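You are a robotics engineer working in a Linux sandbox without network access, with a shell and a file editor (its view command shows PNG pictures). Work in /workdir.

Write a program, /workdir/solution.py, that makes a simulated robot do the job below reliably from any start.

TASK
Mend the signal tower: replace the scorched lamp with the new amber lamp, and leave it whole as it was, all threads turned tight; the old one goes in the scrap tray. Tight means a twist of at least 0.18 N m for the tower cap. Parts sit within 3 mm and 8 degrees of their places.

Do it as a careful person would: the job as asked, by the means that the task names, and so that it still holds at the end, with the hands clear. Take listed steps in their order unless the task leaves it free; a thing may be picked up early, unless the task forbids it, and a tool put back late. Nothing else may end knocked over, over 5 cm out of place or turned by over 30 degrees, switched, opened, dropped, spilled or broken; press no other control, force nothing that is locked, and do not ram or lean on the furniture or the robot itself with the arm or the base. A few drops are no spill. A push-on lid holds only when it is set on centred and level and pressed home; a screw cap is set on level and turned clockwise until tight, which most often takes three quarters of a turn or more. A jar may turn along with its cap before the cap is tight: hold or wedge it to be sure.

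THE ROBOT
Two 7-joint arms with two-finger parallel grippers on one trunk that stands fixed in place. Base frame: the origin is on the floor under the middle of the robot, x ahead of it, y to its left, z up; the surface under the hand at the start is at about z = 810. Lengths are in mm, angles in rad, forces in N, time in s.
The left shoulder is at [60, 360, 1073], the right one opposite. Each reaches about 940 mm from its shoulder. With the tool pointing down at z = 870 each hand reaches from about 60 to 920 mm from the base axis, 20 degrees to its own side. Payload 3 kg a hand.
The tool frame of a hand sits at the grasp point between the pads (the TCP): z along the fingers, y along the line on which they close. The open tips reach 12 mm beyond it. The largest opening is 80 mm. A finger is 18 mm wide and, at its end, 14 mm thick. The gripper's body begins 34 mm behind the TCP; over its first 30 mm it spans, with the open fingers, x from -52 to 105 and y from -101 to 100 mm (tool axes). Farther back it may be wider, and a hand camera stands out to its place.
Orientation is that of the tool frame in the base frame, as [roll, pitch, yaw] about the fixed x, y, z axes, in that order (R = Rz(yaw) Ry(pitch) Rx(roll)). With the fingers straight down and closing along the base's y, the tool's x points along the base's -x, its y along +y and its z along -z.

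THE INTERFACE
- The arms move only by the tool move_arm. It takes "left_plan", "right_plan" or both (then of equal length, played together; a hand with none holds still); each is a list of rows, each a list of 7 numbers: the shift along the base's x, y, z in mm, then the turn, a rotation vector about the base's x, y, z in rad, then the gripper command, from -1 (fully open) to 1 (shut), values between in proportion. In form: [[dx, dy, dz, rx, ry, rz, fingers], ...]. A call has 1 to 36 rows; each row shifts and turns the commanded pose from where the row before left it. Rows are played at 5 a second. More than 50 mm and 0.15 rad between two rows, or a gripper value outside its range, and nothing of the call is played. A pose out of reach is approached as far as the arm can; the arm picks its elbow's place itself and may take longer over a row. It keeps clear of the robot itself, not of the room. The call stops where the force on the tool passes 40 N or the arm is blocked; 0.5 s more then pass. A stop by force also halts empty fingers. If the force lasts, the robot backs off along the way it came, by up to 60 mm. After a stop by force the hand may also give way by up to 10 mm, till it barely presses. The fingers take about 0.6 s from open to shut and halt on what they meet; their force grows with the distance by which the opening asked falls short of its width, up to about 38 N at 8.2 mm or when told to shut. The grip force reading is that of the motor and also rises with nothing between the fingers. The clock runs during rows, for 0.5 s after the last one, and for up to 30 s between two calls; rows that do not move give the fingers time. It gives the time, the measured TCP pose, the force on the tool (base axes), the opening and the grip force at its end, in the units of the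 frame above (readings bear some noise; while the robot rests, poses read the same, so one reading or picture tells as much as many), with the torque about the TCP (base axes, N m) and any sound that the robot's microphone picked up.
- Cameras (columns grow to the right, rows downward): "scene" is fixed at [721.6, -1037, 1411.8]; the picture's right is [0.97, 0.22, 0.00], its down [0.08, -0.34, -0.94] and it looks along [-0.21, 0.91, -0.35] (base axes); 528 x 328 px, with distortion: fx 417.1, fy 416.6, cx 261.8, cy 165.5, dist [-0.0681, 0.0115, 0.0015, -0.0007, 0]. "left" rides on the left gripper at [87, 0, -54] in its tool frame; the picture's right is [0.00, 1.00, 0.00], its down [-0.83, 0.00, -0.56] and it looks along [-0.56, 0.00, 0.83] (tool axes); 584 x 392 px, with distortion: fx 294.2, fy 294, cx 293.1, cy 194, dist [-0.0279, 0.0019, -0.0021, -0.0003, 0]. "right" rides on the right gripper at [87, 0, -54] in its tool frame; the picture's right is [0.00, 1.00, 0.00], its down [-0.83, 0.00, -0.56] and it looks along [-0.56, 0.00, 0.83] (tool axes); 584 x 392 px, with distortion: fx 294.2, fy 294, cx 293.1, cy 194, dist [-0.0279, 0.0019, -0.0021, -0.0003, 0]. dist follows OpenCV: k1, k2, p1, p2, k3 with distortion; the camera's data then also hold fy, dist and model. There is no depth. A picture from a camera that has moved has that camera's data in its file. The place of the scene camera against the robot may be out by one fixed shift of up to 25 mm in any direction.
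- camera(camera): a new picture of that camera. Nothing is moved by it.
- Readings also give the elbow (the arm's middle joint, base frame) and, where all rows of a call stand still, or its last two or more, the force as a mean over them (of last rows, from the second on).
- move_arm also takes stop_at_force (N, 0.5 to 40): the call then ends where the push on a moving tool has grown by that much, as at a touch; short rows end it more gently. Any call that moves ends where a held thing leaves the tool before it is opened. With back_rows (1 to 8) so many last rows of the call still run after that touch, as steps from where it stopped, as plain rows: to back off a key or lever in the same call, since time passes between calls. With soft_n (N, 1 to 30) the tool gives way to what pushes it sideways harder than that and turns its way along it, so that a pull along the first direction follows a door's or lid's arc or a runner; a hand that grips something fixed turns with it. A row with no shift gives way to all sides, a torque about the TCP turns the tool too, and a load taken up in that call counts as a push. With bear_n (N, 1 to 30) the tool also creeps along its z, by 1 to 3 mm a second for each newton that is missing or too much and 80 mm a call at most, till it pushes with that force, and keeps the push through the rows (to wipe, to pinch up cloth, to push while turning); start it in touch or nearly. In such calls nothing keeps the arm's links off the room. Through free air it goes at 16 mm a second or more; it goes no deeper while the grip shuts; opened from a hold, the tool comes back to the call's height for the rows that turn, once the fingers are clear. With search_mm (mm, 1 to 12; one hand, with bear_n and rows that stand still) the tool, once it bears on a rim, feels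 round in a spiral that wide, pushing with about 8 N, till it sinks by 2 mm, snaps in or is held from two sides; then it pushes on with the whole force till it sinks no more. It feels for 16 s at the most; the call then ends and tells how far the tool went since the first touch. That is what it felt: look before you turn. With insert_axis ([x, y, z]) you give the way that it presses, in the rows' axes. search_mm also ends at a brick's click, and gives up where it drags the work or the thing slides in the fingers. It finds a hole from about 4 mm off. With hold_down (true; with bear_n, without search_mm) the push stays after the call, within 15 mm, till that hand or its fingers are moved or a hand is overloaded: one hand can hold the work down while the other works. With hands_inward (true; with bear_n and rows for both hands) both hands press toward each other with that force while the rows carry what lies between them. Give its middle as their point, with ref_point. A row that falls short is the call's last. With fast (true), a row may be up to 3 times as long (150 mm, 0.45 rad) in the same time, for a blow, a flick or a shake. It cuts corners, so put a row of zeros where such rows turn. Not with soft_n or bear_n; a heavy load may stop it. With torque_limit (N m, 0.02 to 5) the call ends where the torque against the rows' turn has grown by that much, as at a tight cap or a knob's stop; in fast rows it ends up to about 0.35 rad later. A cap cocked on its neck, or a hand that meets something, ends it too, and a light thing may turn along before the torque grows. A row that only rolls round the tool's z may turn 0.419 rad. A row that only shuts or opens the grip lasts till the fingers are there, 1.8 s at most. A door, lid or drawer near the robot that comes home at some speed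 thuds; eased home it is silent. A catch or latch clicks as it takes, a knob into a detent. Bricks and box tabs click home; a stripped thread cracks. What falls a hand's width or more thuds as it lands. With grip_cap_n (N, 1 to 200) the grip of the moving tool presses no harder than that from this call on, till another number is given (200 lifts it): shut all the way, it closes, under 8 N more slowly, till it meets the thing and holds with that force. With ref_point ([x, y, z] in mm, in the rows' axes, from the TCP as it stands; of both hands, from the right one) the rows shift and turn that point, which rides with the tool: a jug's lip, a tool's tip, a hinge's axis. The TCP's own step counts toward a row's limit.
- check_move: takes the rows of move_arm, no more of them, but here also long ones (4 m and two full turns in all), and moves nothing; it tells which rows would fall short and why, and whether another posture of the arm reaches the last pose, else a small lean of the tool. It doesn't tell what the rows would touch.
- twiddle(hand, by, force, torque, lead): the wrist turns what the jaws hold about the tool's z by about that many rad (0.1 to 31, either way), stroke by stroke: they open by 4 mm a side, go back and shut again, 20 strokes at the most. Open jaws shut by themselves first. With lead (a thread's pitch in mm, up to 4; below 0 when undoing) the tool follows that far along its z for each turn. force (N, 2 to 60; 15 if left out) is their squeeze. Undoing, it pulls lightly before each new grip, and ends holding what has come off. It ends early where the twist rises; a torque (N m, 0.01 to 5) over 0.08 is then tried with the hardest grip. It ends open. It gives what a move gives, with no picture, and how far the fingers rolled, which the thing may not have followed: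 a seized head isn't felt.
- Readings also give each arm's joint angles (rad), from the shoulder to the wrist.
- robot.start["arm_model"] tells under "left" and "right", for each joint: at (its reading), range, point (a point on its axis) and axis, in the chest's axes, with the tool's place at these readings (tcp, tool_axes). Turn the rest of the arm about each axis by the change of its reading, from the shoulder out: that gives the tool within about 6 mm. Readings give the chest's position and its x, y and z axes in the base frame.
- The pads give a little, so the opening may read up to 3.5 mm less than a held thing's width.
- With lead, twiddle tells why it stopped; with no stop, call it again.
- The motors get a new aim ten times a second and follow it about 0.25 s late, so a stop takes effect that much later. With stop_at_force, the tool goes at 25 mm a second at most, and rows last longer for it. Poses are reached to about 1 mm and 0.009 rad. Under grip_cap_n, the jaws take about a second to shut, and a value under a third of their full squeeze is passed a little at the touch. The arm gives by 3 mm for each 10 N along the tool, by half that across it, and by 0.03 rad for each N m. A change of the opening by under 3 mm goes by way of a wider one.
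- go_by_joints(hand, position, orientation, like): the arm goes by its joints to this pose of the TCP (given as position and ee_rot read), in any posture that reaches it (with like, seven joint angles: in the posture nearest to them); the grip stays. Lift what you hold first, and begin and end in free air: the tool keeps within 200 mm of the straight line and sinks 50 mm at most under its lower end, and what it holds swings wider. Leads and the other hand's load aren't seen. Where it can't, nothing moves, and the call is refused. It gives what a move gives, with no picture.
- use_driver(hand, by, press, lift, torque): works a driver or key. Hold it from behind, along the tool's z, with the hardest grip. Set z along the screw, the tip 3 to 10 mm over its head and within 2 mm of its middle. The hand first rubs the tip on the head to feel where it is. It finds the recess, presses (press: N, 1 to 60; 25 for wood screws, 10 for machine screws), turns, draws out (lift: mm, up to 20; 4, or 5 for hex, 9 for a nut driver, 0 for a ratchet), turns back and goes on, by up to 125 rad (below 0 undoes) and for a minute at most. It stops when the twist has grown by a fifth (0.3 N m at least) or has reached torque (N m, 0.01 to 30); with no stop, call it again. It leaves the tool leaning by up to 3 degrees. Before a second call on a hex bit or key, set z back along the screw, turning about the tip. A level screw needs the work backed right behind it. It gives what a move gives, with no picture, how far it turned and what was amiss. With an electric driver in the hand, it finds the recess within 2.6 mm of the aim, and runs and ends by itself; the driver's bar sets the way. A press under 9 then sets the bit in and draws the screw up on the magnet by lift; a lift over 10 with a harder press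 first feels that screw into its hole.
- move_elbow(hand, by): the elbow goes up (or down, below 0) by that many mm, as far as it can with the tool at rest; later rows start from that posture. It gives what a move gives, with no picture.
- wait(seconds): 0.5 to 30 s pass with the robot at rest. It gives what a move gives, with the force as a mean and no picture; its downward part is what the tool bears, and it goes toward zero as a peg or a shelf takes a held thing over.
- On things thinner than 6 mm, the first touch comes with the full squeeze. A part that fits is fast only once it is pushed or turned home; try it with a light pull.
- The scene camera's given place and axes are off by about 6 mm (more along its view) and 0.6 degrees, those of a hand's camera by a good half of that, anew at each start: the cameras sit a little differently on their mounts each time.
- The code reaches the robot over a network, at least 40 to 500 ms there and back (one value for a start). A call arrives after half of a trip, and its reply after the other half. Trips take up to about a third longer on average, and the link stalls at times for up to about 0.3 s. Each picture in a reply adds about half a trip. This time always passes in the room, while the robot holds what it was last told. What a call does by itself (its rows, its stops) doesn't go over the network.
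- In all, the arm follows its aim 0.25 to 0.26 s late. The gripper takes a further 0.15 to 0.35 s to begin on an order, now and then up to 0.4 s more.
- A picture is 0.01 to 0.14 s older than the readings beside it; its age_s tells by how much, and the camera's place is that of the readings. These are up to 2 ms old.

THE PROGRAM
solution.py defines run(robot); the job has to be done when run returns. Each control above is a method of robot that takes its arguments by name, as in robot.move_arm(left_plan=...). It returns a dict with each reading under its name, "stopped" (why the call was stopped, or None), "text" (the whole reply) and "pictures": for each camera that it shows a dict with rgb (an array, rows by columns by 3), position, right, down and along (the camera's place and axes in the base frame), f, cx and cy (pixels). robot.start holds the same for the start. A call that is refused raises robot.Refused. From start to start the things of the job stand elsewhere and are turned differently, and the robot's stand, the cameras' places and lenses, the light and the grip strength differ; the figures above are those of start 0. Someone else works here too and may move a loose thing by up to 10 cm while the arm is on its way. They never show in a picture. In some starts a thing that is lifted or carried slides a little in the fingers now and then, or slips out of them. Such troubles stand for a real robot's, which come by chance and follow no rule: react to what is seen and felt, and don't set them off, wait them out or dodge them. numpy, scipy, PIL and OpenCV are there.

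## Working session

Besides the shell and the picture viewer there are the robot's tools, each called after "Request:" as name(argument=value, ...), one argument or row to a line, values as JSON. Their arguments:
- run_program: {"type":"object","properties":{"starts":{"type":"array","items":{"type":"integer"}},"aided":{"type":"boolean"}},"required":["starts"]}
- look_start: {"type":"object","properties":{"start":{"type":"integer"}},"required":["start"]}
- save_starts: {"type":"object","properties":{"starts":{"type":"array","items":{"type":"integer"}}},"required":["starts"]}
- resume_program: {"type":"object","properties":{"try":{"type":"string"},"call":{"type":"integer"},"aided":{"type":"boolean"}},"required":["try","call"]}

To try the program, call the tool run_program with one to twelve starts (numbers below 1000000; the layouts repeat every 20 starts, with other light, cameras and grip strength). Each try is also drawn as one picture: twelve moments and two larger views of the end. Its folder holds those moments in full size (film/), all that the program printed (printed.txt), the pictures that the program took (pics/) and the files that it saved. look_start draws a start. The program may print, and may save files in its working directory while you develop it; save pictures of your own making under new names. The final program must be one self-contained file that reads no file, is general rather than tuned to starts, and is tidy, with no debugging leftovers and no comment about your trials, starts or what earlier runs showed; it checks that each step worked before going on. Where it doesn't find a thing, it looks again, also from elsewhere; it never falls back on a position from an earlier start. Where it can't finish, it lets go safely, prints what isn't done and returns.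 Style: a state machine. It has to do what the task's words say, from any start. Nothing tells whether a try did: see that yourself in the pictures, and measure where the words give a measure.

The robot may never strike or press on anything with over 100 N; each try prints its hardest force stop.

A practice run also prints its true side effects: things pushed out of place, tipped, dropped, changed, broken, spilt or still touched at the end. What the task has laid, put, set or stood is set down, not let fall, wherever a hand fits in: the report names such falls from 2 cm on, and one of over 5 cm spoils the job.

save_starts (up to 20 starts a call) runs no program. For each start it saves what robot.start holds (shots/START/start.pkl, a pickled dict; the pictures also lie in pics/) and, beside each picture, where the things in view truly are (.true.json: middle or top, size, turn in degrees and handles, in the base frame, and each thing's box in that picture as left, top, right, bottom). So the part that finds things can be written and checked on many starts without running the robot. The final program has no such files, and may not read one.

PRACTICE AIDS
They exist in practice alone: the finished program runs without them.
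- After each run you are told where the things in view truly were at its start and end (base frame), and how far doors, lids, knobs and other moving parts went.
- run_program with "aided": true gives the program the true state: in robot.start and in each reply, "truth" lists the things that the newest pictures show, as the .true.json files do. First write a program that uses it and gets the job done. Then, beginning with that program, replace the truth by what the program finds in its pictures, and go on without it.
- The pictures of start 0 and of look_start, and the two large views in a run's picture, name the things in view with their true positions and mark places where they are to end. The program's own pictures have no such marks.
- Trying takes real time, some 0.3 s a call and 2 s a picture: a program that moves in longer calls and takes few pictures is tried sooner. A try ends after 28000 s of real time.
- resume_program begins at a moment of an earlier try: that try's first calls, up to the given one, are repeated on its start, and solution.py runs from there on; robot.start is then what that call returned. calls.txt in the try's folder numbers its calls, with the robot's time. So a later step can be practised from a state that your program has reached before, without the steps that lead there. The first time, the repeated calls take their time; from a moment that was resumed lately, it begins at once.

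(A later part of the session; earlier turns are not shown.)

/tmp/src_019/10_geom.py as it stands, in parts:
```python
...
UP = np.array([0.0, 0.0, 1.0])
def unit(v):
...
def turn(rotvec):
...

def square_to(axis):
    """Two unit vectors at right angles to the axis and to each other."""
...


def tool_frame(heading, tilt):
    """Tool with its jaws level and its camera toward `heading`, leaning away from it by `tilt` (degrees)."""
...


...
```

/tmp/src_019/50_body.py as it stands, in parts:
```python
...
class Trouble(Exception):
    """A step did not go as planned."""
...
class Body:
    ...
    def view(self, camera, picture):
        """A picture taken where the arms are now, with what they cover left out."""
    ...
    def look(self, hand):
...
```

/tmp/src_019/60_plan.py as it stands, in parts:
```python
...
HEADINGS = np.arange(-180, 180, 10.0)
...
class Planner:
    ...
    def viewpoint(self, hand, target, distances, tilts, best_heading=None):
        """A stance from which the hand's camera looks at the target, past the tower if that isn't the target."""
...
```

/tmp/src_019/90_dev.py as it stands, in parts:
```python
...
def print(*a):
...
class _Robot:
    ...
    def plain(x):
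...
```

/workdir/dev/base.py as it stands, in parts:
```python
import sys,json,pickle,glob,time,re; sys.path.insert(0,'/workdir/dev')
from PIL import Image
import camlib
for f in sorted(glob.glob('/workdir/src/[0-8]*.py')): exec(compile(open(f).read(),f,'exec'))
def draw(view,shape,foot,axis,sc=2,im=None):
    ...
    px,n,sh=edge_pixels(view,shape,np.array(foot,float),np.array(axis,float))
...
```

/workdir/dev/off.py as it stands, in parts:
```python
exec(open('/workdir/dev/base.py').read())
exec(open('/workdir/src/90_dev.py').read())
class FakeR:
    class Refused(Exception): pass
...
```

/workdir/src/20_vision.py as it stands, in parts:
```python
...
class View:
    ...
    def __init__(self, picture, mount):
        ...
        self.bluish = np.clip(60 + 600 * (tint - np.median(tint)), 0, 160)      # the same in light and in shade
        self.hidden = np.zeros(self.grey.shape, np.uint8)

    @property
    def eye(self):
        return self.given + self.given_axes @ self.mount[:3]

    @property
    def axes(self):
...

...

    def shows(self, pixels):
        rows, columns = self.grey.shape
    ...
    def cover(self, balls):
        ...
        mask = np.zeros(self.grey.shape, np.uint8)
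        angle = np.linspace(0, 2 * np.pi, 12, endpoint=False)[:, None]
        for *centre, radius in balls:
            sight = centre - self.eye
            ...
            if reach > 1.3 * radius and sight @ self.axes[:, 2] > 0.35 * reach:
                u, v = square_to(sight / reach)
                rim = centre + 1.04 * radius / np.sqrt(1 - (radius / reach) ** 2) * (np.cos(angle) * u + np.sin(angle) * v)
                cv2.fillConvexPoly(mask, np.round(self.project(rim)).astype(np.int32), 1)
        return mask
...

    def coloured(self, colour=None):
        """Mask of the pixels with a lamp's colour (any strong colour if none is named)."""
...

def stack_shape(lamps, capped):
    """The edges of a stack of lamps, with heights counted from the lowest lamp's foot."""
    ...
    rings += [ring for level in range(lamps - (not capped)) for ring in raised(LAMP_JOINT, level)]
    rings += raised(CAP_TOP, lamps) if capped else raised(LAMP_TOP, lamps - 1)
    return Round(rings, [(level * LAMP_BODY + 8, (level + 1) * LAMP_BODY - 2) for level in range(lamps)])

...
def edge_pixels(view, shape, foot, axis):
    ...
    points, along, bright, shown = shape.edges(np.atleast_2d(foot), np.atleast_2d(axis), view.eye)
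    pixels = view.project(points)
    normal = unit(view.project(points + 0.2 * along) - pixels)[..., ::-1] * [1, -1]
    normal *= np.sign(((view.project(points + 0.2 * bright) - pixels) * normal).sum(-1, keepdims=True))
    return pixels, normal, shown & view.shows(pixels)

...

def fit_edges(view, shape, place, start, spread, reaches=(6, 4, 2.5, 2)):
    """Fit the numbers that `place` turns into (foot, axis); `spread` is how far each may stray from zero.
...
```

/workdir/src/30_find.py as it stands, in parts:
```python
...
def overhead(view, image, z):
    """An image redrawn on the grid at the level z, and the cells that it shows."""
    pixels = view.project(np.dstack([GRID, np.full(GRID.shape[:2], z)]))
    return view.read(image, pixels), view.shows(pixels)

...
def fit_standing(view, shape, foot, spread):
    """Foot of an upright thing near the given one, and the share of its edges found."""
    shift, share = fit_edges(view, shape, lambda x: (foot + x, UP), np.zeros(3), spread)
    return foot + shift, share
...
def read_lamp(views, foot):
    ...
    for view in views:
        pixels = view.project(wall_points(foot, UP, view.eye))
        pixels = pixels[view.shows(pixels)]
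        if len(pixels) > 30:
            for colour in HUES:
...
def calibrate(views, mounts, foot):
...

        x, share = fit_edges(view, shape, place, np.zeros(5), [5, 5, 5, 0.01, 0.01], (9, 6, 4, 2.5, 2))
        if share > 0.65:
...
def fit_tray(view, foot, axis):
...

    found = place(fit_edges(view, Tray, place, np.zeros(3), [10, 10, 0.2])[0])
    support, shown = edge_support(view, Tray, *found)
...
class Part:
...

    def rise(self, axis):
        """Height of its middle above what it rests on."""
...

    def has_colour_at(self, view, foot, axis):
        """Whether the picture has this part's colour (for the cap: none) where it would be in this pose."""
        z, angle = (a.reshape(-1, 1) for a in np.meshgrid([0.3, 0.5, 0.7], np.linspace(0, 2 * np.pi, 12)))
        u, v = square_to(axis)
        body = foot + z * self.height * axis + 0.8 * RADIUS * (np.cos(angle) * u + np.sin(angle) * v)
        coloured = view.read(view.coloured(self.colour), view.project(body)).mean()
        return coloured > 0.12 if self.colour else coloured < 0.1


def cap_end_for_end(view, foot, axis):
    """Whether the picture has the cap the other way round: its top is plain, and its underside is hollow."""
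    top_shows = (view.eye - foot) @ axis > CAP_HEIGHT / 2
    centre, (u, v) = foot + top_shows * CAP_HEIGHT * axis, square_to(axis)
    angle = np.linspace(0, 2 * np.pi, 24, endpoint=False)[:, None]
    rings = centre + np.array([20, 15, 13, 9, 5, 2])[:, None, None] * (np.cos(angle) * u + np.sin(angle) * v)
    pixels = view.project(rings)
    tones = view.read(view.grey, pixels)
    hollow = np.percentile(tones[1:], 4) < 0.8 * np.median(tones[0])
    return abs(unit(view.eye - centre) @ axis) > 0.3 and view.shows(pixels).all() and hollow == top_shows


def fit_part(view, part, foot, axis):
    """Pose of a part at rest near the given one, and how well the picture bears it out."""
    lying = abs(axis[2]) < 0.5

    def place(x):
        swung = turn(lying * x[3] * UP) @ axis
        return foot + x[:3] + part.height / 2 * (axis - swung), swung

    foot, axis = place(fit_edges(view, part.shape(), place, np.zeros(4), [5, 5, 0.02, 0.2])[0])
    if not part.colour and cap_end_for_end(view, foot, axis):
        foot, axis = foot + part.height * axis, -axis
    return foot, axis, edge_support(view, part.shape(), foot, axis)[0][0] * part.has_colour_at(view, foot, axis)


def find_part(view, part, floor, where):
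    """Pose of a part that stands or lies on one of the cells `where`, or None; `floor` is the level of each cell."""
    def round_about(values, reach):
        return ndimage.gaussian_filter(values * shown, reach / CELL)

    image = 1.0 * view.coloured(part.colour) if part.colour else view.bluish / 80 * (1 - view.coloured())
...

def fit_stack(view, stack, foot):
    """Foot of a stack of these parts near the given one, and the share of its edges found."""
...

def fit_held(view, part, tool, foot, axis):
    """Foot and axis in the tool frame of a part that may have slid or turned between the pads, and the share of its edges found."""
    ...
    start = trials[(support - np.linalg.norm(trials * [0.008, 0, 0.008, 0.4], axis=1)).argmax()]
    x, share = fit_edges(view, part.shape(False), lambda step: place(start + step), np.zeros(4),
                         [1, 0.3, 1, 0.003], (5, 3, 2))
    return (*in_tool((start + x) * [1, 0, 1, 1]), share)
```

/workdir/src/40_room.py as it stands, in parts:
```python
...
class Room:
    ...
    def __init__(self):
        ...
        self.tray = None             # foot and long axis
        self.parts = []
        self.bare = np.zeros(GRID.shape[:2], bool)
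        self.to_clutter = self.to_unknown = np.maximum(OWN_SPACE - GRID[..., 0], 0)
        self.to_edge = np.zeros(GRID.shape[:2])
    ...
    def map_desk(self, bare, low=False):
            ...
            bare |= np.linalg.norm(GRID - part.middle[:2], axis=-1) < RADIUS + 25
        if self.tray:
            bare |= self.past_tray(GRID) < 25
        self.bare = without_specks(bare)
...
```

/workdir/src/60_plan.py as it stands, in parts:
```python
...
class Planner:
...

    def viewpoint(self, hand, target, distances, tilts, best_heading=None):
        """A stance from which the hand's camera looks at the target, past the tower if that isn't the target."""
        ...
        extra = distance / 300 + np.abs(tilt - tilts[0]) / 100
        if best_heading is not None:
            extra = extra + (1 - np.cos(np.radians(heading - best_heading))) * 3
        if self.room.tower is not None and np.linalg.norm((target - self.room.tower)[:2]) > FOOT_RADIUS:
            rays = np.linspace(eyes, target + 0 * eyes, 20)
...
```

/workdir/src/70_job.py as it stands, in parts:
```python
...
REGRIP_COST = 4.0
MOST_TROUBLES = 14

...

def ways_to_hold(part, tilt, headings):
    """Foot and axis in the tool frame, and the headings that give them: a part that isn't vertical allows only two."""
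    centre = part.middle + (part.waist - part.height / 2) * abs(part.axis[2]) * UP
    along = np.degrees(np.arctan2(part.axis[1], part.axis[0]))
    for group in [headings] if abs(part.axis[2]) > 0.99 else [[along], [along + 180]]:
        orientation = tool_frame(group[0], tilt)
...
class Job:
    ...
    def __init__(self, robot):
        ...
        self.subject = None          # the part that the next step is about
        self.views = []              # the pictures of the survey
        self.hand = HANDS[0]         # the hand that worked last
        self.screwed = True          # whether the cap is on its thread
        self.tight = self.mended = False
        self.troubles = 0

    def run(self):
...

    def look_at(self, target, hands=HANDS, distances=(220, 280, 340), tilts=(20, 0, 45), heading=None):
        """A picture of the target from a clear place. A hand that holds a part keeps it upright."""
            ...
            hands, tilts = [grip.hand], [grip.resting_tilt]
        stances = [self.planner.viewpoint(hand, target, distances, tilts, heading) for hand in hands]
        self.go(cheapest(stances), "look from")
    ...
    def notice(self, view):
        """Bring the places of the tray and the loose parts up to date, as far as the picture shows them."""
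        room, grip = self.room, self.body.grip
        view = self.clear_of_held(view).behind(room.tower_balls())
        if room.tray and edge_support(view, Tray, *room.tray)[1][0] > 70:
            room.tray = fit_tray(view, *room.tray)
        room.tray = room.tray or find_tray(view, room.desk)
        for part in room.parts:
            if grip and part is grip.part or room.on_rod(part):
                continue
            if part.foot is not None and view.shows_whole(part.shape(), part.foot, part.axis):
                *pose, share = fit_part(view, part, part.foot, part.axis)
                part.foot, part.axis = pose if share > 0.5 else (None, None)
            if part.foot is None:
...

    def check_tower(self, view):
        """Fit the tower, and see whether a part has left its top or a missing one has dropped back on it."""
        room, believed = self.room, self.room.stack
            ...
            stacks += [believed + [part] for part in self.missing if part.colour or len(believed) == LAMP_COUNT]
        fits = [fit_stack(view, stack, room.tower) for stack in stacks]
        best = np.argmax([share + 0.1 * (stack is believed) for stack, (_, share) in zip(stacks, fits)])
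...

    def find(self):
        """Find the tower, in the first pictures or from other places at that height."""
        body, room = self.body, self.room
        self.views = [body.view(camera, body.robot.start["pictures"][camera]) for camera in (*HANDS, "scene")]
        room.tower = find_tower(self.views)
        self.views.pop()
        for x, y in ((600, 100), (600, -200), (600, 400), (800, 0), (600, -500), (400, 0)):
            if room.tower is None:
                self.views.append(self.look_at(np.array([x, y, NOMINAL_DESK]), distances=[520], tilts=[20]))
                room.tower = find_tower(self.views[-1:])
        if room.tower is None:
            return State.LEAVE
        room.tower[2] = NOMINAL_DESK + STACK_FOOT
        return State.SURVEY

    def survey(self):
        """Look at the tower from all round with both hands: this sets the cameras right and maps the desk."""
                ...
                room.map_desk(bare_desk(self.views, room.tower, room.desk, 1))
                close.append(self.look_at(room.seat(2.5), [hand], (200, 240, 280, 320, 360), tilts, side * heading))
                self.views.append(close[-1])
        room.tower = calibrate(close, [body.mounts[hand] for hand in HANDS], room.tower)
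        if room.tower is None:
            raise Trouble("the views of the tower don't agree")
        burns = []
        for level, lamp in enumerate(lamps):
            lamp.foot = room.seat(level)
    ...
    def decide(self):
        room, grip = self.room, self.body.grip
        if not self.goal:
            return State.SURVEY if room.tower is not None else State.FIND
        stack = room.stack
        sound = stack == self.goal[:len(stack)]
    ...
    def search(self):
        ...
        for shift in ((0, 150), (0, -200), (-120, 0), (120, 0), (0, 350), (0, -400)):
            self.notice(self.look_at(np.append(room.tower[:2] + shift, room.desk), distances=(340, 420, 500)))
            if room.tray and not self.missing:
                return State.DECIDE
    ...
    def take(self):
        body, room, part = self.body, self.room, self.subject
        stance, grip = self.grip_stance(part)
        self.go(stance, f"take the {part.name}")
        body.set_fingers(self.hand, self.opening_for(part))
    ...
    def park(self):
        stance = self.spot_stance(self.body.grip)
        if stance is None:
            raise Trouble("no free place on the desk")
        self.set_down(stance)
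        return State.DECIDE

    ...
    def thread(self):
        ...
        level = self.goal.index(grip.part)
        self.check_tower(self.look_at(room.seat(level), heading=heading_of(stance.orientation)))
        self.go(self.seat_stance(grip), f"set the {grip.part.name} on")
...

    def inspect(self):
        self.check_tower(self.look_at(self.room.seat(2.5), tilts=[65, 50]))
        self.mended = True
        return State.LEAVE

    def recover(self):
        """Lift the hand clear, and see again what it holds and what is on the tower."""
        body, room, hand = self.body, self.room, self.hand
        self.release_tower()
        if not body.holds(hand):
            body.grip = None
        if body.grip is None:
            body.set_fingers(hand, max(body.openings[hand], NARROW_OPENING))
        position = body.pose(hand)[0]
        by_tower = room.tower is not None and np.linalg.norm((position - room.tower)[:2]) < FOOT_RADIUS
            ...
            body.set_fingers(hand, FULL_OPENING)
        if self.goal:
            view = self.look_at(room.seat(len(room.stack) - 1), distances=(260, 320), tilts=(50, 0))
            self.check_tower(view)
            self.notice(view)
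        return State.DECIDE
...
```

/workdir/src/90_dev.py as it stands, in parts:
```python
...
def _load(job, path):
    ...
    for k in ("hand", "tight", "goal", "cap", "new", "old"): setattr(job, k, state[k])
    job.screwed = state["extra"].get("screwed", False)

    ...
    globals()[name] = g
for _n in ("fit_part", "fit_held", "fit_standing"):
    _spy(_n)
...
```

```bash
cd /workdir; echo 'print=_print' > /tmp/x; sed -i "s#^class FakeR:#print=_print\nclass FakeR:#" dev/off.py; timeout 550 python3 -u dev/t4.py | cut -c1-330
```

```text
    [545.  -31.1 832.4] [0. 0. 1.] 0.35 -> 0.33;    [576.  -54.2 832.4] [ 0.  0. -1.] 0.24 -> 0.24;    [559.9 -20.8 835.9] [-0.  1.  0.] 0.34 -> 0.25;    [601.  -45.7 832.4] [0. 0. 1.] 0.42 -> 0.40;    [591.5 -44.4 832.4] [ 0.  0. -1.] 0.35 -> 0.31;    [578.8 -61.9 835.9] [-0.4 -0.9  0. ] 0.39 -> 0.37;    [545.  -31.8 832.4] [0.
=> 165 None
    [512.1 -25.3 832.4] [0. 0. 1.] 0.28 -> 0.28;    [511.8 -25.1 832.4] [ 0.  0. -1.] 0.32 -> 0.30;    [514.  -26.1 835.9] [-0.9  0.3  0. ] 0.69 -> 0.76;
=> 171 (array([514. , -26.1, 835.9]), array([-0.9,  0.3,  0. ]))
    [517.9 -30.2 832.4] [0. 0. 1.] 0.29 -> 0.27;    [517.8 -29.3 832.4] [ 0.  0. -1.] 0.39 -> 0.33;    [512.7 -26.6 835.9] [ 0.9 -0.3  0. ] 0.87 -> 0.87;
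=> 178 (array([512.7, -26.6, 835.9]), array([ 0.9, -0.3,  0. ]))
    [519.9 -28.5 832.4] [0. 0. 1.] 0.38 -> 0.30;    [511.3 -34.7 832.4] [ 0.  0. -1.] 0.68 -> 0.66;    [513.8 -27.  835.9] [ 0.9 -0.3  0. ] 1.00 -> 1.00;
=> 181 (array([513.8, -27. , 835.9]), array([ 0.9, -0.3,  0. ]))
    [509.  -23.2 832.4] [0. 0. 1.] 0.18 -> 0.19;    [510.4 -33.5 832.4] [ 0.  0. -1.] 0.55 -> 0.43;    [514.5 -26.3 833.1] [-0.9  0.3  0. ] 0.76 -> 1.00;
=> 188 (array([514.5, -26.3, 833.1]), array([-0.9,  0.3,  0. ]))
    [512.1 -24.  832.3] [0. 0. 1.] 0.26 -> 0.24;    [511.8 -22.6 831. ] [ 0.  0. -1.] 0.72 -> 0.76;    [506.6 -35.9 835.9] [-0.5  0.9  0. ] 0.24 -> 0.23;
=> 204 (array([511.8, -22.6, 831. ]), array([ 0.,  0., -1.]))
    [511.1 -24.  832.4] [0. 0. 1.] 0.27 -> 0.23;    [511.1 -24.1 832.4] [ 0.  0. -1.] 0.91 -> 0.89;    [503.7 -28.7 835.9] [-0.5 -0.9  0. ] 0.48 -> 0.53;
=> 210 (array([511.1, -24.1, 832.4]), array([ 0.,  0., -1.]))
    [512.6 -23.2 832.4] [0. 0. 1.] 0.25 -> 0.19;    [511.3 -24.3 832.4] [ 0.  0. -1.] 0.86 -> 0.84;    [500.5 -19.6 835.9] [-0.8 -0.6  0. ] 0.46 -> 0.43;
=> 213 (array([511.3, -24.3, 832.4]), array([ 0.,  0., -1.]))
    [507.4 -15.5 832.4] [0. 0. 1.] 0.18 -> 0.14;    [512.7 -24.4 832.4] [ 0.  0. -1.] 0.71 -> 0.00;    [509.  -14.4 835.9] [-0.7 -0.7  0. ] 0.47 -> 0.30;
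=> 216 None
    [ 529.1 -355.4  822.9] [0. 0. 1.] 0.10 -> 0.00;    [ 527.5 -336.2  822.9] [ 0.  0. -1.] 0.14 -> 0.00;    [ 518.2 -331.2  835.9] [-0.2  1.   0. ] 0.51 -> 0.00;    [ 485.2 -354.8  822.9] [0. 0. 1.] 0.24 -> 0.00;    [ 490.4 -336.9  822.9] [ 0.  0. -1.] 0.26 -> 0.00;    [ 474.5 -321.8  835.9] [0.4 0.9 0. ] 0.54 -> 0.00;    [ 527
=> 234 None
    [578.8 219.1 822.9] [0. 0. 1.] 0.55 -> 0.55;    [577.7 219.6 822.9] [-0. -0.  1.] 0.55 -> 0.54;    [568.1 216.5 835.9] [0.6 0.8 0. ] 0.92 -> 1.00;
=> 238 (array([568.1, 216.5, 835.9]), array([0.6, 0.8, 0. ]))
    [575.  220.7 822.9] [-0. -0. -1.] 0.55 -> 0.54;    [574.1 220.4 822.9] [ 0.  0. -1.] 0.54 -> 0.53;    [568.7 217.4 835.9] [0.6 0.8 0. ] 0.93 -> 1.00;
=> 243 (array([568.7, 217.4, 835.9]), array([0.6, 0.8, 0. ]))
    [561.9 207.4 822.9] [-0. -0. -1.] 0.62 -> 0.52;    [561.8 207.7 822.9] [ 0.  0. -1.] 0.61 -> 0.52;    [566.3 214.2 835.9] [-0.6 -0.8  0. ] 0.85 -> 0.93;
=> 248 (array([566.3, 214.2, 835.9]), array([-0.6, -0.8,  0. ]))
    [ 545.  -268.5  822.9] [0. 0. 1.] 0.10 -> 0.00;    [ 533.7 -341.8  822.9] [ 0.  0. -1.] 0.13 -> 0.00;    [ 523.2 -288.9  835.9] [-0. -1. -0.] 0.51 -> 0.00;    [ 474.1 -352.3  822.9] [0. 0. 1.] 0.28 -> 0.00;    [ 488.3 -339.4  822.9] [ 0.  0. -1.] 0.30 -> 0.00;    [ 488.3 -266.3  835.9] [-0.4 -0.9  0. ] 0.54 -> 0.00;    [ 530
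=> 272 None
    [556.7 222.3 822.9] [-0. -0. -1.] 0.92 -> 0.91;    [555.9 222.7 822.9] [ 0.  0. -1.] 0.95 -> 0.96;    [552.3 223.5 835.9] [-1. -0.  0.] 0.67 -> 0.63;
=> 275 (array([555.9, 222.7, 822.9]), array([ 0.,  0., -1.]))
    [557.3 224.9 822.9] [-0. -0. -1.] 0.93 -> 0.92;    [556.5 223.8 822.9] [ 0.  0. -1.] 0.95 -> 0.95;    [550.9 221.3 835.9] [-0.9 -0.5  0. ] 0.53 -> 0.53;
=> 280 (array([556.5, 223.8, 822.9]), array([ 0.,  0., -1.]))
    [557.3 223.2 822.9] [-0. -0. -1.] 0.96 -> 0.91;    [557.  223.3 822.9] [ 0.  0. -1.] 0.98 -> 0.92;    [555.8 219.8 835.9] [ 0.1 -1.   0. ] 0.54 -> 0.53;
=> 286 (array([557. , 223.3, 822.9]), array([ 0.,  0., -1.]))
```

```bash
cd /workdir; cat > dev/t5.py <<'EOF'
exec(open('/workdir/dev/off.py').read())
j=load('016_start5',109); red,cap=j.goal[3],j.cap; room=j.room
ax=lambda d:np.array([np.cos(np.radians(d)),np.sin(np.radians(d)),0])
ims=[]
for d in (160,-20):
  for n in (165,171,178,181,188):
    v=pic(j,'017_start5',n); f,a,s=fit_part(v,red,red.foot_over(np.array([514,-26,810.9]),ax(d)),ax(d)); print(d,n,s)
    m=f+21.5*a; c=v.project(m); R=int(42*294/np.linalg.norm(m-v.eye)); sc=120/R
    im=draw(v,LAMP,f,a,sc); im=np.pad(im,((200,200),(200,200),(0,0))); c=(c*sc).astype(int)+200
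    ims.append(im[c[1]-120:c[1]+120,c[0]-120:c[0]+120,::-1])
cv2.imwrite('/workdir/dev/m.png',np.vstack([np.hstack(ims[i:i+5]) for i in range(0,10,5)]))
EOF
python3 dev/t5.py
```

```text
160 165 0.9874897337796396
160 171 0.7629418624074835
160 178 0.8563017668547453
160 181 1.0
160 188 1.0
-20 165 0.30501229422433035
-20 171 0.4000820491624915
-20 178 0.8684871380145733
-20 181 1.0
-20 188 1.0
```

View /workdir/dev/m.png

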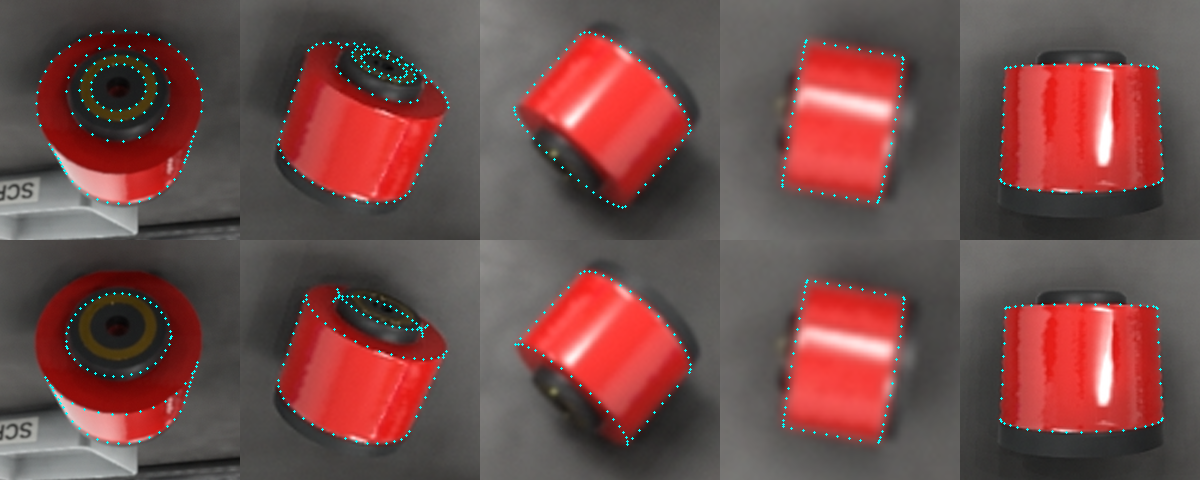

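```bash
cd /workdir; cat > dev/ed.py <<'EOF'
def sub(path, old, new):
    path='/workdir/src/'+path; s=open(path).read(); assert s.count(old)==1,(path,old,s.count(old)); open(path,'w').write(s.replace(old,new))
def between(path, a, b, new):
    path='/workdir/src/'+path; s=open(path).read(); assert s.count(a)==1,(a,s.count(a)); i=s.index(a); k=s.index(b,i+1) if b else len(s); open(path,'w').write(s[:i]+new+s[k:])
EOF
python3 - <<'EOF'
exec(open('/workdir/dev/ed.py').read())
f='30_find.py'
between(f,'    def has_colour_at(','def fit_stack(','''    def has_colour_at(self, view, foot, axis):
        """Whether the picture has this part's colour (for the cap: none) where it would be in this pose."""
        body = foot + circles(axis, [0.8 * RADIUS]) + np.array([0.3, 0.5, 0.7])[:, None, None] * self.height * axis
        coloured = view.read(view.coloured(self.colour), view.project(body)).mean()
        from_below = unit(view.eye - foot) @ axis < -0.9
        return coloured > 0.12 or from_below if self.colour else coloured < 0.1

    def shows_other_end(self, view, foot, axis):
        """Whether the picture has the part the other way round: a lamp's top is coloured, and the cap's is plain."""
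        top_shows = (view.eye - foot) @ axis > self.height / 2
        centre = foot + top_shows * min(self.height, LAMP_BODY) * axis
        pixels = view.project(centre + circles(axis, [20, 15, 13, 9, 5, 2]))
        if abs(unit(view.eye - centre) @ axis) < 0.3 or not view.shows(pixels).all():
            return False
        if self.colour:
            return top_shows != (view.read(view.coloured(self.colour), pixels[0]).mean() > 0.35)
        tones = view.read(view.grey, pixels)
        return top_shows != (np.percentile(tones[1:], 4) > 0.8 * np.median(tones[0]))


def fit_part(view, part, foot, axis):
    """Pose of a part at rest near the given one, and how well the picture bears it out."""
    def fit(foot, axis):
        def place(x):
            swung = turn((abs(axis[2]) < 0.5) * x[3] * UP) @ axis
            return foot + x[:3] + part.height / 2 * (axis - swung), swung

        pose = place(fit_edges(view, part.shape(), place, np.zeros(4), [5, 5, 0.02, 0.2])[0])
        return *pose, edge_support(view, part.shape(), *pose)[0][0] * part.has_colour_at(view, *pose)

    foot, axis, support = fit(foot, axis)
    return fit(foot + part.height * axis, -axis) if part.shows_other_end(view, foot, axis) else (foot, axis, support)


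def find_part(view, part, floor, where):
    """Pose of a part that stands or lies on one of the cells `where`, or None; `floor` is the level of each cell."""
    def round_about(values, reach):
        return ndimage.gaussian_filter(values * shown, reach / CELL)

    image = 1.0 * view.coloured(part.colour) if part.colour else view.bluish / 80 * (1 - view.coloured())
    tone, shown = overhead(view, image, floor + part.height / 2)
    score = round_about(tone - round_about(tone, 45) / (round_about(1.0, 45) + 1e-6), 15)
    for cell in peaks(score * where, 0.12, 3):
        place = np.append(GRID[cell], floor[cell])
        for axes, step in ((UP, 1.5), (LEVEL_AXES[::2], 3), (-UP, 1.5)):
            near = best_nearby(view, part.shape(), part.foot_over(place, axes), axes, 18, step)
            *pose, support = fit_part(view, part, *near)
            if support > 0.75 and view.shows_whole(part.shape(), *pose):
                return pose
    return None


''')
sub('10_geom.py','''def tool_frame(''','''def circles(axis, radii, count=24):
    """Points on circles round the axis, one row for each radius."""
    u, v = square_to(axis)
    angle = np.linspace(0, 2 * np.pi, count, endpoint=False)[:, None]
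    return np.multiply.outer(radii, np.cos(angle) * u + np.sin(angle) * v)


def tool_frame(''')
sub('20_vision.py','''        angle = np.linspace(0, 2 * np.pi, 12, endpoint=False)[:, None]
        for *centre''','''        for *centre''')
sub('20_vision.py','''                u, v = square_to(sight / reach)
                rim = centre + 1.04 * radius / np.sqrt(1 - (radius / reach) ** 2) * (np.cos(angle) * u + np.sin(angle) * v)
''','''                rim = centre + circles(sight / reach, 1.04 * radius / np.sqrt(1 - (radius / reach) ** 2), 12)
''')
between('10_geom.py','def square_to(','def circles(','')
sub('10_geom.py','''    u, v = square_to(axis)
    angle = np.linspace(0, 2 * np.pi, count, endpoint=False)[:, None]
    return np.multiply.outer(radii, np.cos(angle) * u + np.sin(angle) * v)''','''    across = unit(np.cross(axis, [0.0, 1.0, 0.0] if abs(axis[1]) < 0.9 else [1.0, 0.0, 0.0]))
    angle = np.linspace(0, 2 * np.pi, count, endpoint=False)[:, None]
    return np.multiply.outer(radii, np.cos(angle) * across + np.sin(angle) * np.cross(axis, across))''')
EOF
grep -n square_to src/*; timeout 550 python3 -u dev/t4.py | grep '=>'
```

```text
=> 165 None
=> 171 (array([514. , -26.1, 835.9]), array([-0.9,  0.3,  0. ]))
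=> 178 (array([512.7, -26.6, 835.9]), array([ 0.9, -0.3,  0. ]))
=> 181 (array([513.8, -27. , 835.9]), array([ 0.9, -0.3,  0. ]))
=> 188 (array([514.5, -26.3, 833.1]), array([-0.9,  0.3,  0. ]))
=> 204 (array([511.8, -22.6, 831. ]), array([ 0.,  0., -1.]))
=> 210 (array([511.1, -24.1, 832.4]), array([ 0.,  0., -1.]))
=> 213 (array([511.3, -24.3, 832.4]), array([ 0.,  0., -1.]))
=> 216 None
=> 234 None
=> 238 (array([568.1, 216.5, 835.9]), array([0.6, 0.8, 0. ]))
=> 243 (array([568.7, 217.4, 835.9]), array([0.6, 0.8, 0. ]))
=> 248 (array([566.3, 214.2, 835.9]), array([-0.6, -0.8,  0. ]))
=> 272 None
=> 275 (array([555.9, 222.7, 822.9]), array([ 0.,  0., -1.]))
=> 280 (array([556.5, 223.8, 822.9]), array([ 0.,  0., -1.]))
=> 286 (array([557. , 223.3, 822.9]), array([ 0.,  0., -1.]))
```

```bash
cd /workdir; python3 - <<'EOF'
exec(open('/workdir/dev/ed.py').read())
between('20_vision.py','def fit_edges(',None,'''def fit_edges(view, shape, place, spread, reaches=(6, 4, 2.5, 2)):
    """Fit the numbers that `place` turns into (foot, axis); `spread` is how far each may stray from zero.

    Returns them with the share of the visible edges that are then found where they should be.
    """
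    def misses(scaled):
        foot, axis = place(scaled * spread)
        points = shape.edges(foot[None], axis[None], view.eye)[0][0]
        return ((view.project(points) - pixels) * normal).sum(1)[found]

    scaled = np.zeros(len(spread))
    for reach in reaches:
        pixels, normal, found, sought = trace_edges(view, shape, *place(scaled * spread), reach)
        scaled = least_squares(lambda v: np.concatenate([misses(v), 0.3 * v]), scaled,
                               loss="cauchy", f_scale=0.25 * reach, max_nfev=15).x
    return scaled * spread, (np.abs(misses(scaled)) < 1.3).sum() / max(sought, 36)
''')
f='30_find.py'
sub(f,'lambda x: (foot + x, UP), np.zeros(3), spread)','lambda x: (foot + x, UP), spread)')
sub(f,'place, np.zeros(5), [5, 5, 5','place, [5, 5, 5')
sub(f,'place, np.zeros(3), [10, 10, 0.2]','place, [10, 10, 0.2]')
sub(f,'''            swung = turn((abs(axis[2]) < 0.5) * x[3] * UP) @ axis
            return foot + x[:3] + part.height / 2 * (axis - swung), swung

        pose = place(fit_edges(view, part.shape(), place, np.zeros(4), [5, 5, 0.02, 0.2])[0])''','''            swung = turn(x[2] * UP) @ axis
            return foot + [x[0], x[1], 0] + part.height / 2 * (axis - swung), swung

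        pose = place(fit_edges(view, part.shape(), place, [5, 5, 0.2])[0])''')
sub(f,'''lambda step: place(start + step), np.zeros(4),
                         [1, 0.3, 1, 0.003], (5, 3, 2))''','''lambda step: place(start + step), [1, 0.3, 1, 0.003], (5, 3, 2))''')
between(f,'def fit_stack(','def fit_held(','''def fit_stack(view, stack, foot, reach):
    """Foot of a stack of these parts within reach of the given one, and the share of its edges found."""
    lamps = sum(bool(part.colour) for part in stack)
    shape = stack_shape(lamps, lamps < len(stack))
    foot, share = fit_standing(view, shape, best_nearby(view, shape, foot, UP, reach, 4)[0], [5, 5, 0])
    return foot, share * stack[-1].has_colour_at(view, foot + (len(stack) - 1) * LAMP_BODY * UP, UP)


''')
EOF
grep -n "0.01\]" src/*.py
cat > dev/t5.py <<'EOF'
exec(open('/workdir/dev/tf.py').read().split("if __name__")[0])
for run in ('016_start1','016_start3','016_start5','016_start6'):
    j=load(run,int(sorted(glob.glob(f'/workdir/runs/{run}/state*.pkl'))[0][-7:-4])); room=j.room
    for i,n,h,last,T,seen in cases(run):
        c=np.array(T['tower cap']['centre']); tw=np.array(T['blue lamp']['centre'])-[0,0,21.5]
        if np.linalg.norm((c-tw)[:2])>3 or c[2]>1066: continue
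        j.body.readings=last
        v=j.body.view(h,camlib.load(glob.glob(f'/workdir/runs/{run}/pics/{n:03d}_[lr]*.png')[0]))
        foot,sh=fit_standing(v,Round(stack_shape(4,True).rings[:-2],stack_shape(4,True).walls),np.append(tw[:2],room.tower[2]),[5,5,0])
        out=[]
        for shape in (Round(CAP_TOP,[]),Round(CAP_TOP,[],grey=True),Round(CAP_OUTLINE.rings[2:],[],'bluish')):
            f2,s2=fit_standing(v,shape,foot+152*UP,[0,0,3]); out.append('%.1f (%.2f)'%(f2[2]-foot[2]-152,s2))
        d=v.eye-c; print(run,n,'true',c[2]-1059,'elev %.0f d %.0f'%(np.degrees(np.arcsin(unit(d)[2])),np.linalg.norm(d)),'sh %.2f'%sh,*out)
EOF
timeout 550 python3 -u dev/t5.py
```

```text
src/30_find.py:100:        x, share = fit_edges(view, shape, place, [5, 5, 5, 0.01, 0.01], (9, 6, 4, 2.5, 2))
src/70_job.py:307:        foot, share = fit_standing(body.look(self.hand), stack_shape(LAMP_COUNT, True), room.tower, [5, 5, 0.01])
016_start1 5 true 0.0 elev 48 d 153 sh 0.81 -0.4 (1.00) -0.4 (1.00) 0.2 (0.64)
016_start1 13 true 0.0 elev 48 d 154 sh 0.88 -0.1 (0.95) -0.1 (0.95) 1.2 (0.25)
016_start1 17 true 0.0 elev 35 d 163 sh 0.91 0.0 (1.00) 0.0 (1.00) 0.9 (0.44)
016_start1 25 true 0.0 elev 51 d 138 sh 0.85 0.2 (1.00) 0.2 (1.00) 1.5 (0.36)
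016_start1 29 true 0.0 elev 51 d 137 sh 0.89 0.0 (0.75) 0.0 (0.75) 0.4 (0.47)
016_start1 35 true 0.0 elev 34 d 149 sh 0.91 0.0 (0.90) 0.0 (0.90) 0.8 (0.33)
016_start1 44 true 0.0 elev -29 d 164 sh 1.00 0.0 (0.00) 0.0 (0.00) 0.0 (0.00)
016_start1 52 true 0.0 elev 53 d 142 sh 1.00 0.3 (0.06) -1.3 (0.06) -0.8 (0.06)
016_start1 107 true 3.0 elev 61 d 221 sh 0.78 2.3 (1.00) 2.3 (1.00) 4.3 (0.47)
016_start1 111 true 3.0 elev -30 d 165 sh 1.00 0.0 (0.00) 0.0 (0.00) 0.0 (0.00)
016_start1 118 true 3.0 elev 52 d 140 sh 1.00 2.5 (0.06) 2.5 (0.06) 4.9 (0.06)
016_start1 279 true 3.0 elev 59 d 130 sh 0.82 2.7 (0.62) 2.5 (0.72) 4.1 (0.31)
016_start1 285 true 3.0 elev -30 d 166 sh 1.00 0.0 (0.00) 0.0 (0.00) 0.0 (0.00)
016_start1 292 true 3.0 elev 53 d 142 sh 0.83 2.9 (0.79) 2.9 (0.82) 3.4 (0.39)
016_start1 346 true 0.0 elev 37 d 181 sh 0.89 0.1 (1.00) 0.1 (1.00) 1.0 (0.53)
016_start3 5 true 0.0 elev 53 d 145 sh 0.88 0.2 (0.95) 0.2 (0.95) 0.7 (0.36)
016_start3 9 true 0.0 elev 53 d 147 sh 0.82 0.1 (0.93) 0.1 (0.93) 0.3 (0.64)
016_start3 15 true 0.0 elev 35 d 158 sh 0.93 0.6 (0.97) 0.6 (0.97) 0.9 (0.39)
016_start3 23 true 0.0 elev 51 d 146 sh 0.86 0.1 (0.88) 0.1 (0.88) 1.1 (0.33)
016_start3 27 true 0.0 elev 52 d 145 sh 0.89 -0.1 (0.82) -0.0 (0.85) 0.5 (0.39)
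016_start3 32 true 0.0 elev 55 d 144 sh 0.86 -0.1 (0.85) -0.1 (0.85) 0.6 (0.39)
016_start3 43 true 0.0 elev -30 d 161 sh 0.84 0.0 (0.00) 0.0 (0.00) 0.0 (0.00)
016_start3 50 true 0.0 elev 53 d 152 sh 0.96 0.0 (0.00) -1.3 (0.06) -2.0 (0.06)
016_start3 240 true 3.0 elev 47 d 131 sh 0.88 3.1 (0.85) 3.1 (0.85) 3.5 (0.64)
016_start3 248 true 3.0 elev -31 d 163 sh 0.83 0.0 (0.00) 0.0 (0.00) 0.0 (0.00)
016_start3 253 true 3.0 elev 53 d 152 sh 0.84 3.4 (0.75) 3.4 (0.75) 3.7 (0.47)
016_start3 328 true 0.0 elev 37 d 177 sh 0.90 0.0 (0.70) 0.0 (0.70) -0.3 (0.39)
016_start5 5 true 0.0 elev 54 d 141 sh 0.88 0.2 (0.93) 0.2 (0.93) 0.8 (0.42)
016_start5 9 true 0.0 elev 52 d 144 sh 0.83 0.1 (0.95) 0.1 (0.95) 0.3 (0.64)
016_start5 15 true 0.0 elev 34 d 155 sh 0.89 0.5 (1.00) 0.5 (1.00) 0.9 (0.28)
016_start5 22 true 0.0 elev 51 d 142 sh 0.82 -0.2 (1.00) -0.2 (1.00) 1.0 (0.33)
016_start5 26 true 0.0 elev 53 d 137 sh 0.85 -0.3 (0.80) -0.2 (0.82) 0.3 (0.42)
016_start5 32 true 0.0 elev 34 d 151 sh 0.88 -0.2 (0.93) -0.2 (0.93) 0.5 (0.33)
016_start5 37 true 0.0 elev -31 d 161 sh 0.96 0.0 (0.00) 0.0 (0.00) 0.0 (0.00)
016_start5 45 true 0.0 elev 55 d 148 sh 0.91 0.2 (0.72) 0.2 (0.75) 0.6 (0.42)
016_start5 244 true 3.0 elev 49 d 125 sh 0.89 2.9 (0.93) 2.9 (0.93) 3.6 (0.36)
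016_start5 251 true 3.0 elev -32 d 161 sh 0.84 0.0 (0.00) 0.0 (0.00) 0.0 (0.00)
016_start5 257 true 3.0 elev 54 d 147 sh 0.83 2.8 (0.92) 2.8 (0.92) 3.2 (0.44)
016_start5 322 true 0.0 elev 65 d 248 sh 0.77 0.2 (0.93) 0.4 (0.93) 1.0 (0.39)
016_start5 327 true 0.0 elev 36 d 175 sh 0.89 0.3 (0.90) 0.3 (0.90) 0.8 (0.28)
016_start6 5 true 0.0 elev 47 d 149 sh 0.85 -0.0 (1.00) -0.0 (1.00) 0.4 (0.64)
016_start6 13 true 0.0 elev 46 d 152 sh 0.90 -0.0 (0.85) -0.0 (0.85) 1.2 (0.50)
016_start6 17 true 0.0 elev 33 d 163 sh 0.91 -0.0 (0.97) -0.0 (0.97) 1.0 (0.44)
016_start6 25 true 0.0 elev 52 d 141 sh 0.89 -0.1 (1.00) -0.1 (1.00) 1.0 (0.39)
016_start6 29 true 0.0 elev 53 d 140 sh 0.87 0.3 (0.75) 0.3 (0.78) 0.5 (0.42)
016_start6 35 true 0.0 elev 32 d 155 sh 0.91 0.1 (0.75) 0.1 (0.75) 1.1 (0.14)
016_start6 44 true 0.0 elev -30 d 163 sh 1.00 0.0 (0.00) 0.0 (0.00) 0.0 (0.00)
016_start6 52 true 0.0 elev 54 d 145 sh 0.97 0.4 (0.06) 0.1 (0.14) -0.3 (0.17)
016_start6 268 true 3.0 elev 63 d 135 sh 0.82 2.4 (0.70) 2.4 (0.70) 2.6 (0.50)
016_start6 276 true 3.0 elev -31 d 164 sh 0.97 0.0 (0.00) 0.0 (0.00) 0.0 (0.00)
016_start6 282 true 3.0 elev 55 d 143 sh 0.87 3.1 (0.94) 3.1 (0.94) 3.2 (0.42)
016_start6 343 true 0.0 elev 36 d 178 sh 0.93 0.2 (0.93) 0.2 (0.93) 1.0 (0.42)
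```

```bash
cd /workdir; python3 - <<'EOF'
exec(open('/workdir/dev/ed.py').read())
f='20_vision.py'
sub(f,'''        self.hidden = np.zeros(self.grey.shape, np.uint8)
''','''        self.nearness = np.zeros(self.grey.shape, np.float32)                   # 1 / distance of what blocks the view
''')
between(f,'    def shows(self, pixels):','    def coloured(','''    def see(self, points):
        """Pixels of points, and which of them show: inside the picture, with nothing before them."""
        pixels, (rows, columns) = self.project(points), self.grey.shape
        inside = (pixels > 2).all(-1) & (pixels[..., 0] < columns - 3) & (pixels[..., 1] < rows - 3)
        return pixels, inside & (self.read(self.nearness, pixels) * np.linalg.norm(points - self.eye, axis=-1) < 1)

    def shows_whole(self, shape, foot, axis):
        """Whether a thing in this pose would be near, and nearly all in sight."""
        points, _, _, facing = shape.edges(foot[None], axis[None], self.eye)
        return np.linalg.norm(foot - self.eye) < 520 and self.see(points[facing])[1].mean() > 0.8

    def behind(self, balls):
        """The same view, with what the balls cover left out."""
        nearness, view = np.zeros_like(self.nearness), copy.copy(self)
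        for *centre, radius in sorted(balls, key=lambda ball: ball[3] - np.linalg.norm(ball[:3] - self.eye)):
            sight = centre - self.eye
            reach = np.linalg.norm(sight)
            if reach > 1.3 * radius and sight @ self.axes[:, 2] > 0.35 * reach:
                rim = centre + circles(sight / reach, 1.06 * radius / np.sqrt(1 - (radius / reach) ** 2), 12)
                cv2.fillConvexPoly(nearness, np.round(self.project(rim)).astype(np.int32), 1 / (reach - radius))
        view.nearness = np.maximum(self.nearness, nearness)
        return view

''')
sub(f,'''    pixels = view.project(points)
    normal =''','''    pixels, in_sight = view.see(points)
    normal =''')
sub(f,'return pixels, normal, shown & view.shows(pixels)','return pixels, normal, shown & in_sight')
f='30_find.py'
sub(f,'''    pixels = view.project(np.dstack([GRID, np.full(GRID.shape[:2], z)]))
    return view.read(image, pixels), view.shows(pixels)''','''    pixels, shown = view.see(np.dstack([GRID, np.full(GRID.shape[:2], z)]))
    return view.read(image, pixels), shown''')
sub(f,'''        pixels = view.project(wall_points(foot, UP, view.eye))
        pixels = pixels[view.shows(pixels)]
''','''        pixels, shown = view.see(wall_points(foot, UP, view.eye))
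        pixels = pixels[shown]
''')
sub(f,'''        pixels = view.project(centre + circles(axis, [20, 15, 13, 9, 5, 2]))
        if abs(unit(view.eye - centre) @ axis) < 0.3 or not view.shows(pixels).all():''','''        pixels, shown = view.see(centre + circles(axis, [20, 15, 13, 9, 5, 2]))
        if abs(unit(view.eye - centre) @ axis) < 0.3 or not shown.all():''')
sub(f,'''def fit_held(''','''def cap_gap(view, foot):
    """How far the cap stands above its seat on the stack with this foot, and the share of its rim found."""
    foot = fit_standing(view, stack_shape(LAMP_COUNT, True, False), foot, [5, 5, 0])[0]
    seat = foot + LAMP_COUNT * LAMP_BODY * UP
    found, share = fit_standing(view, Round(CAP_TOP, []), seat, [0, 0, 3])
    return found[2] - seat[2], share


def fit_held(''')
sub('20_vision.py','''def stack_shape(lamps, capped):''','''def stack_shape(lamps, capped, with_top=True):''')
sub('20_vision.py','''    rings += raised(CAP_TOP, lamps) if capped else raised(LAMP_TOP, lamps - 1)
''','''    if with_top:
        rings += raised(CAP_TOP, lamps) if capped else raised(LAMP_TOP, lamps - 1)
''')

f='40_room.py'
sub(f,'''        self.parts = []
''','''        self.parts = []
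        self.shunned = []            # places where a part could not be set down
''')
sub(f,'''        if self.tray:
            spaces.append(''','''        spaces += [(np.linalg.norm(GRID - place[:2], axis=-1), 40, 60) for place in self.shunned]
        if self.tray:
            spaces.append(''')
f='60_plan.py'
sub(f,'def viewpoint(self, hand, target, distances, tilts, best_heading=None):','def viewpoint(self, hand, target, distances, tilts, best_headings):')
sub(f,'''        if best_heading is not None:
            extra = extra + (1 - np.cos(np.radians(heading - best_heading))) * 3
''','''        extra = extra + 3 * (1 - np.cos(np.radians(heading[:, None] - best_headings)).max(1))
''')
f='70_job.py'
sub(f,'MOST_TROUBLES = 14','MOST_TROUBLES, MOST_STEPS = 14, 70')
sub(f,'''def ways_to_hold(''','''def headings_along(axis):
    return np.degrees(np.arctan2(axis[1], axis[0])) + np.array([0, 180])


def ways_to_hold(''')
sub(f,'''    along = np.degrees(np.arctan2(part.axis[1], part.axis[0]))
    for group in [headings] if abs(part.axis[2]) > 0.99 else [[along], [along + 180]]:''','''    for group in headings_along(part.axis)[:, None] if part.lies else [headings]:''')
sub(f,'a part that isn\'t vertical allows only two','a lying part allows only two')
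sub('30_find.py','''    def rise(self, axis):''','''    @property
    def lies(self):
        return abs(self.axis[2]) < 0.5

    def rise(self, axis):''')
sub(f,'''        self.views = []              # the pictures of the survey
''','''        self.views = [self.body.view(hand, robot.start["pictures"][hand]) for hand in HANDS]     # for the map
''')
between(f,'        self.troubles = 0\n','    @property\n    def missing','''        self.troubles = self.steps = 0

    def run(self):
        state = State.FIND
        while state is not State.DONE and self.troubles < MOST_TROUBLES + 4:
            try:
                state = getattr(self, state.name.lower())()
            except Trouble as trouble:
                print(f"{state.name}: {trouble}")
                self.troubles += 1
                state = State.RECOVER
        self.report()

    def report(self):
        room, undone = self.room, ["the tower was not made out, so nothing was changed"]
        if self.goal:
            undone = [f"the {part.name} is not in its place" for level, part in enumerate(self.goal)
                      if room.stack[level:level + 1] != [part]]
            undone += [text for text, done in (("the scorched lamp is not in the tray", room.in_tray(self.old)),
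                                               ("the cap is not tight", self.tight),
                                               ("the work has not passed its last check", self.mended)) if not done]
        print("Not done: " + "; ".join(undone) if undone else "The tower is mended.")

    @property
    def giving_up(self):
        return self.troubles >= MOST_TROUBLES or self.steps > MOST_STEPS

''')
sub(f,'tilts=(20, 0, 45), heading=None):','tilts=(20, 0, 45), headings=HEADINGS):')
sub(f,'distances, tilts, heading) for hand','distances, tilts, headings) for hand')
sub(f,'''                *pose, share = fit_part(view, part, part.foot, part.axis)
                part.foot, part.axis = pose if share > 0.5 else (None, None)''','''                *pose, support = fit_part(view, part, part.foot, part.axis)
                part.foot, part.axis = pose if support > 0.6 else (None, None)''')
sub(f,'''    def check_tower(self, view):
        """Fit the tower, and see whether a part has left its top or a missing one has dropped back on it."""''','''    def check_tower(self, view, reach=0):
        """Fit the tower, and see whether a part has left its top or a missing one has dropped back on it."""''')
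sub(f,'fit_stack(view, stack, room.tower) for','fit_stack(view, stack, room.tower, reach) for')
sub(f,'room.tower, [5, 5, 0.01])','room.tower, [5, 5, 0])')
between(f,'    def find(self):','    def survey(','''    def find(self):
        """Find the tower, in the latest pictures or from other places at that height."""
        room = self.room
        foot = find_tower([*self.views[-2:], self.body.look("scene")])
        for x, y in ((600, 100), (600, -200), (600, 400), (800, 0), (600, -500), (400, 0)):
            if foot is None:
                self.views.append(self.look_at(np.array([x, y, NOMINAL_DESK]), distances=[520], tilts=[20]))
                foot = find_tower(self.views[-1:])
        if foot is None:
            return State.LEAVE
        room.tower = np.append(foot[:2], NOMINAL_DESK + STACK_FOOT)
        return State.SURVEY

''')
sub(f,'''                close.append(self.look_at(room.seat(2.5), [hand], (200, 240, 280, 320, 360), tilts, side * heading))
                self.views.append(close[-1])
        room.tower = calibrate(close, [body.mounts[hand] for hand in HANDS], room.tower)
        if room.tower is None:
            raise Trouble("the views of the tower don't agree")
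        burns = []
''','''                close.append(self.look_at(room.seat(2.5), [hand], range(200, 361, 40), tilts,
                                          side * heading + 20 * self.troubles))
                self.views.append(close[-1])
        foot = calibrate(close, [body.mounts[hand] for hand in HANDS], room.tower)
        if foot is None:
            raise Trouble("the views of the tower don't agree")
        room.tower, burns = foot, []
''')
sub(f,'''        if not self.goal:
            return State.SURVEY if room.tower is not None else State.FIND
''','''        self.steps += 1
        if self.giving_up:
            return State.PARK if grip else State.LEAVE
        if not self.goal:
            return State.FIND
''')
sub(f,'''            self.notice(self.look_at(np.append(room.tower[:2] + shift, room.desk), distances=(340, 420, 500)))
''','''            target = np.append(room.tower[:2] + shift, room.desk)
            self.notice(self.look_at(target, distances=(340, 420, 500), headings=100 * self.troubles + HEADINGS[:18]))
''')
sub(f,'''        stance, grip = self.grip_stance(part)
        self.go(stance, f"take''','''        if part.lies and part is not self.old:       # only an end shows which is the top
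            self.notice(self.look_at(part.middle, tilts=(-20, 70), headings=headings_along(part.axis)))
            if part.foot is None:
                return State.DECIDE
        stance, grip = self.grip_stance(part)
        self.go(stance, f"take''')
sub(f,'''        stance = self.spot_stance(self.body.grip)
        if stance is None:
            raise Trouble("no free place on the desk")
        self.set_down(stance)
''','''        room, grip = self.room, self.body.grip
        stance = self.spot_stance(grip)
        if stance is None:
            raise Trouble("no free place on the desk")
        room.shunned.append(grip.place(stance.position, stance.orientation))
        self.set_down(stance)
        room.shunned.pop()
''')
sub(f,'heading=heading_of(stance.orientation)))','headings=heading_of(stance.orientation)))')
between(f,'    def inspect(self):','    def recover(','''    def inspect(self):
        """See that the old lamp is in the tray, that the right lamps are on the tower, and that the cap is home."""
        room = self.room
        self.notice(self.look_at(room.tray[0]))
        view = self.look_at(room.seat(2.5), tilts=(65, 50), headings=100 * self.troubles + HEADINGS[:27])
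        if not self.check_tower(view) or not room.in_tray(self.old):
            return State.DECIDE
        gap, share = cap_gap(view, room.tower)
        if share < 0.5 or any(read_lamp([view], lamp.foot)[0] != lamp.colour for lamp in self.goal[:-1]):
            raise Trouble("the tower doesn't look as it should")
        self.mended = gap < 1.8
        return State.LEAVE if self.mended else State.UNSCREW

''')
sub(f,'''        if self.goal:
            view = self.look_at(room.seat(len(room.stack) - 1), distances=(260, 320), tilts=(50, 0))
            self.check_tower(view)
''','''        if self.goal and not self.giving_up:
            view = self.look_at(room.seat(len(room.stack) - 1), distances=(260, 320), tilts=(50, 0),
                                headings=100 * self.troubles + HEADINGS[:27])
            self.check_tower(view, 112)
''')
sub('90_dev.py','''    job.screwed = state''','''    job.room.__dict__.setdefault("shunned", [])
    job.screwed = state''')
sub('90_dev.py','''for _n in ("fit_part", "fit_held", "fit_standing"):''','''for _n in ("fit_part", "fit_held", "fit_standing", "cap_gap"):''')
EOF
grep -n "shows(\|\.hidden\|\.cover(" src/*.py dev/off.py dev/base.py; sed -n '/def lower/,/def let_go/p' src/70_job.py >/dev/null; dev/build.sh && echo ok
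```

```text
ok
```

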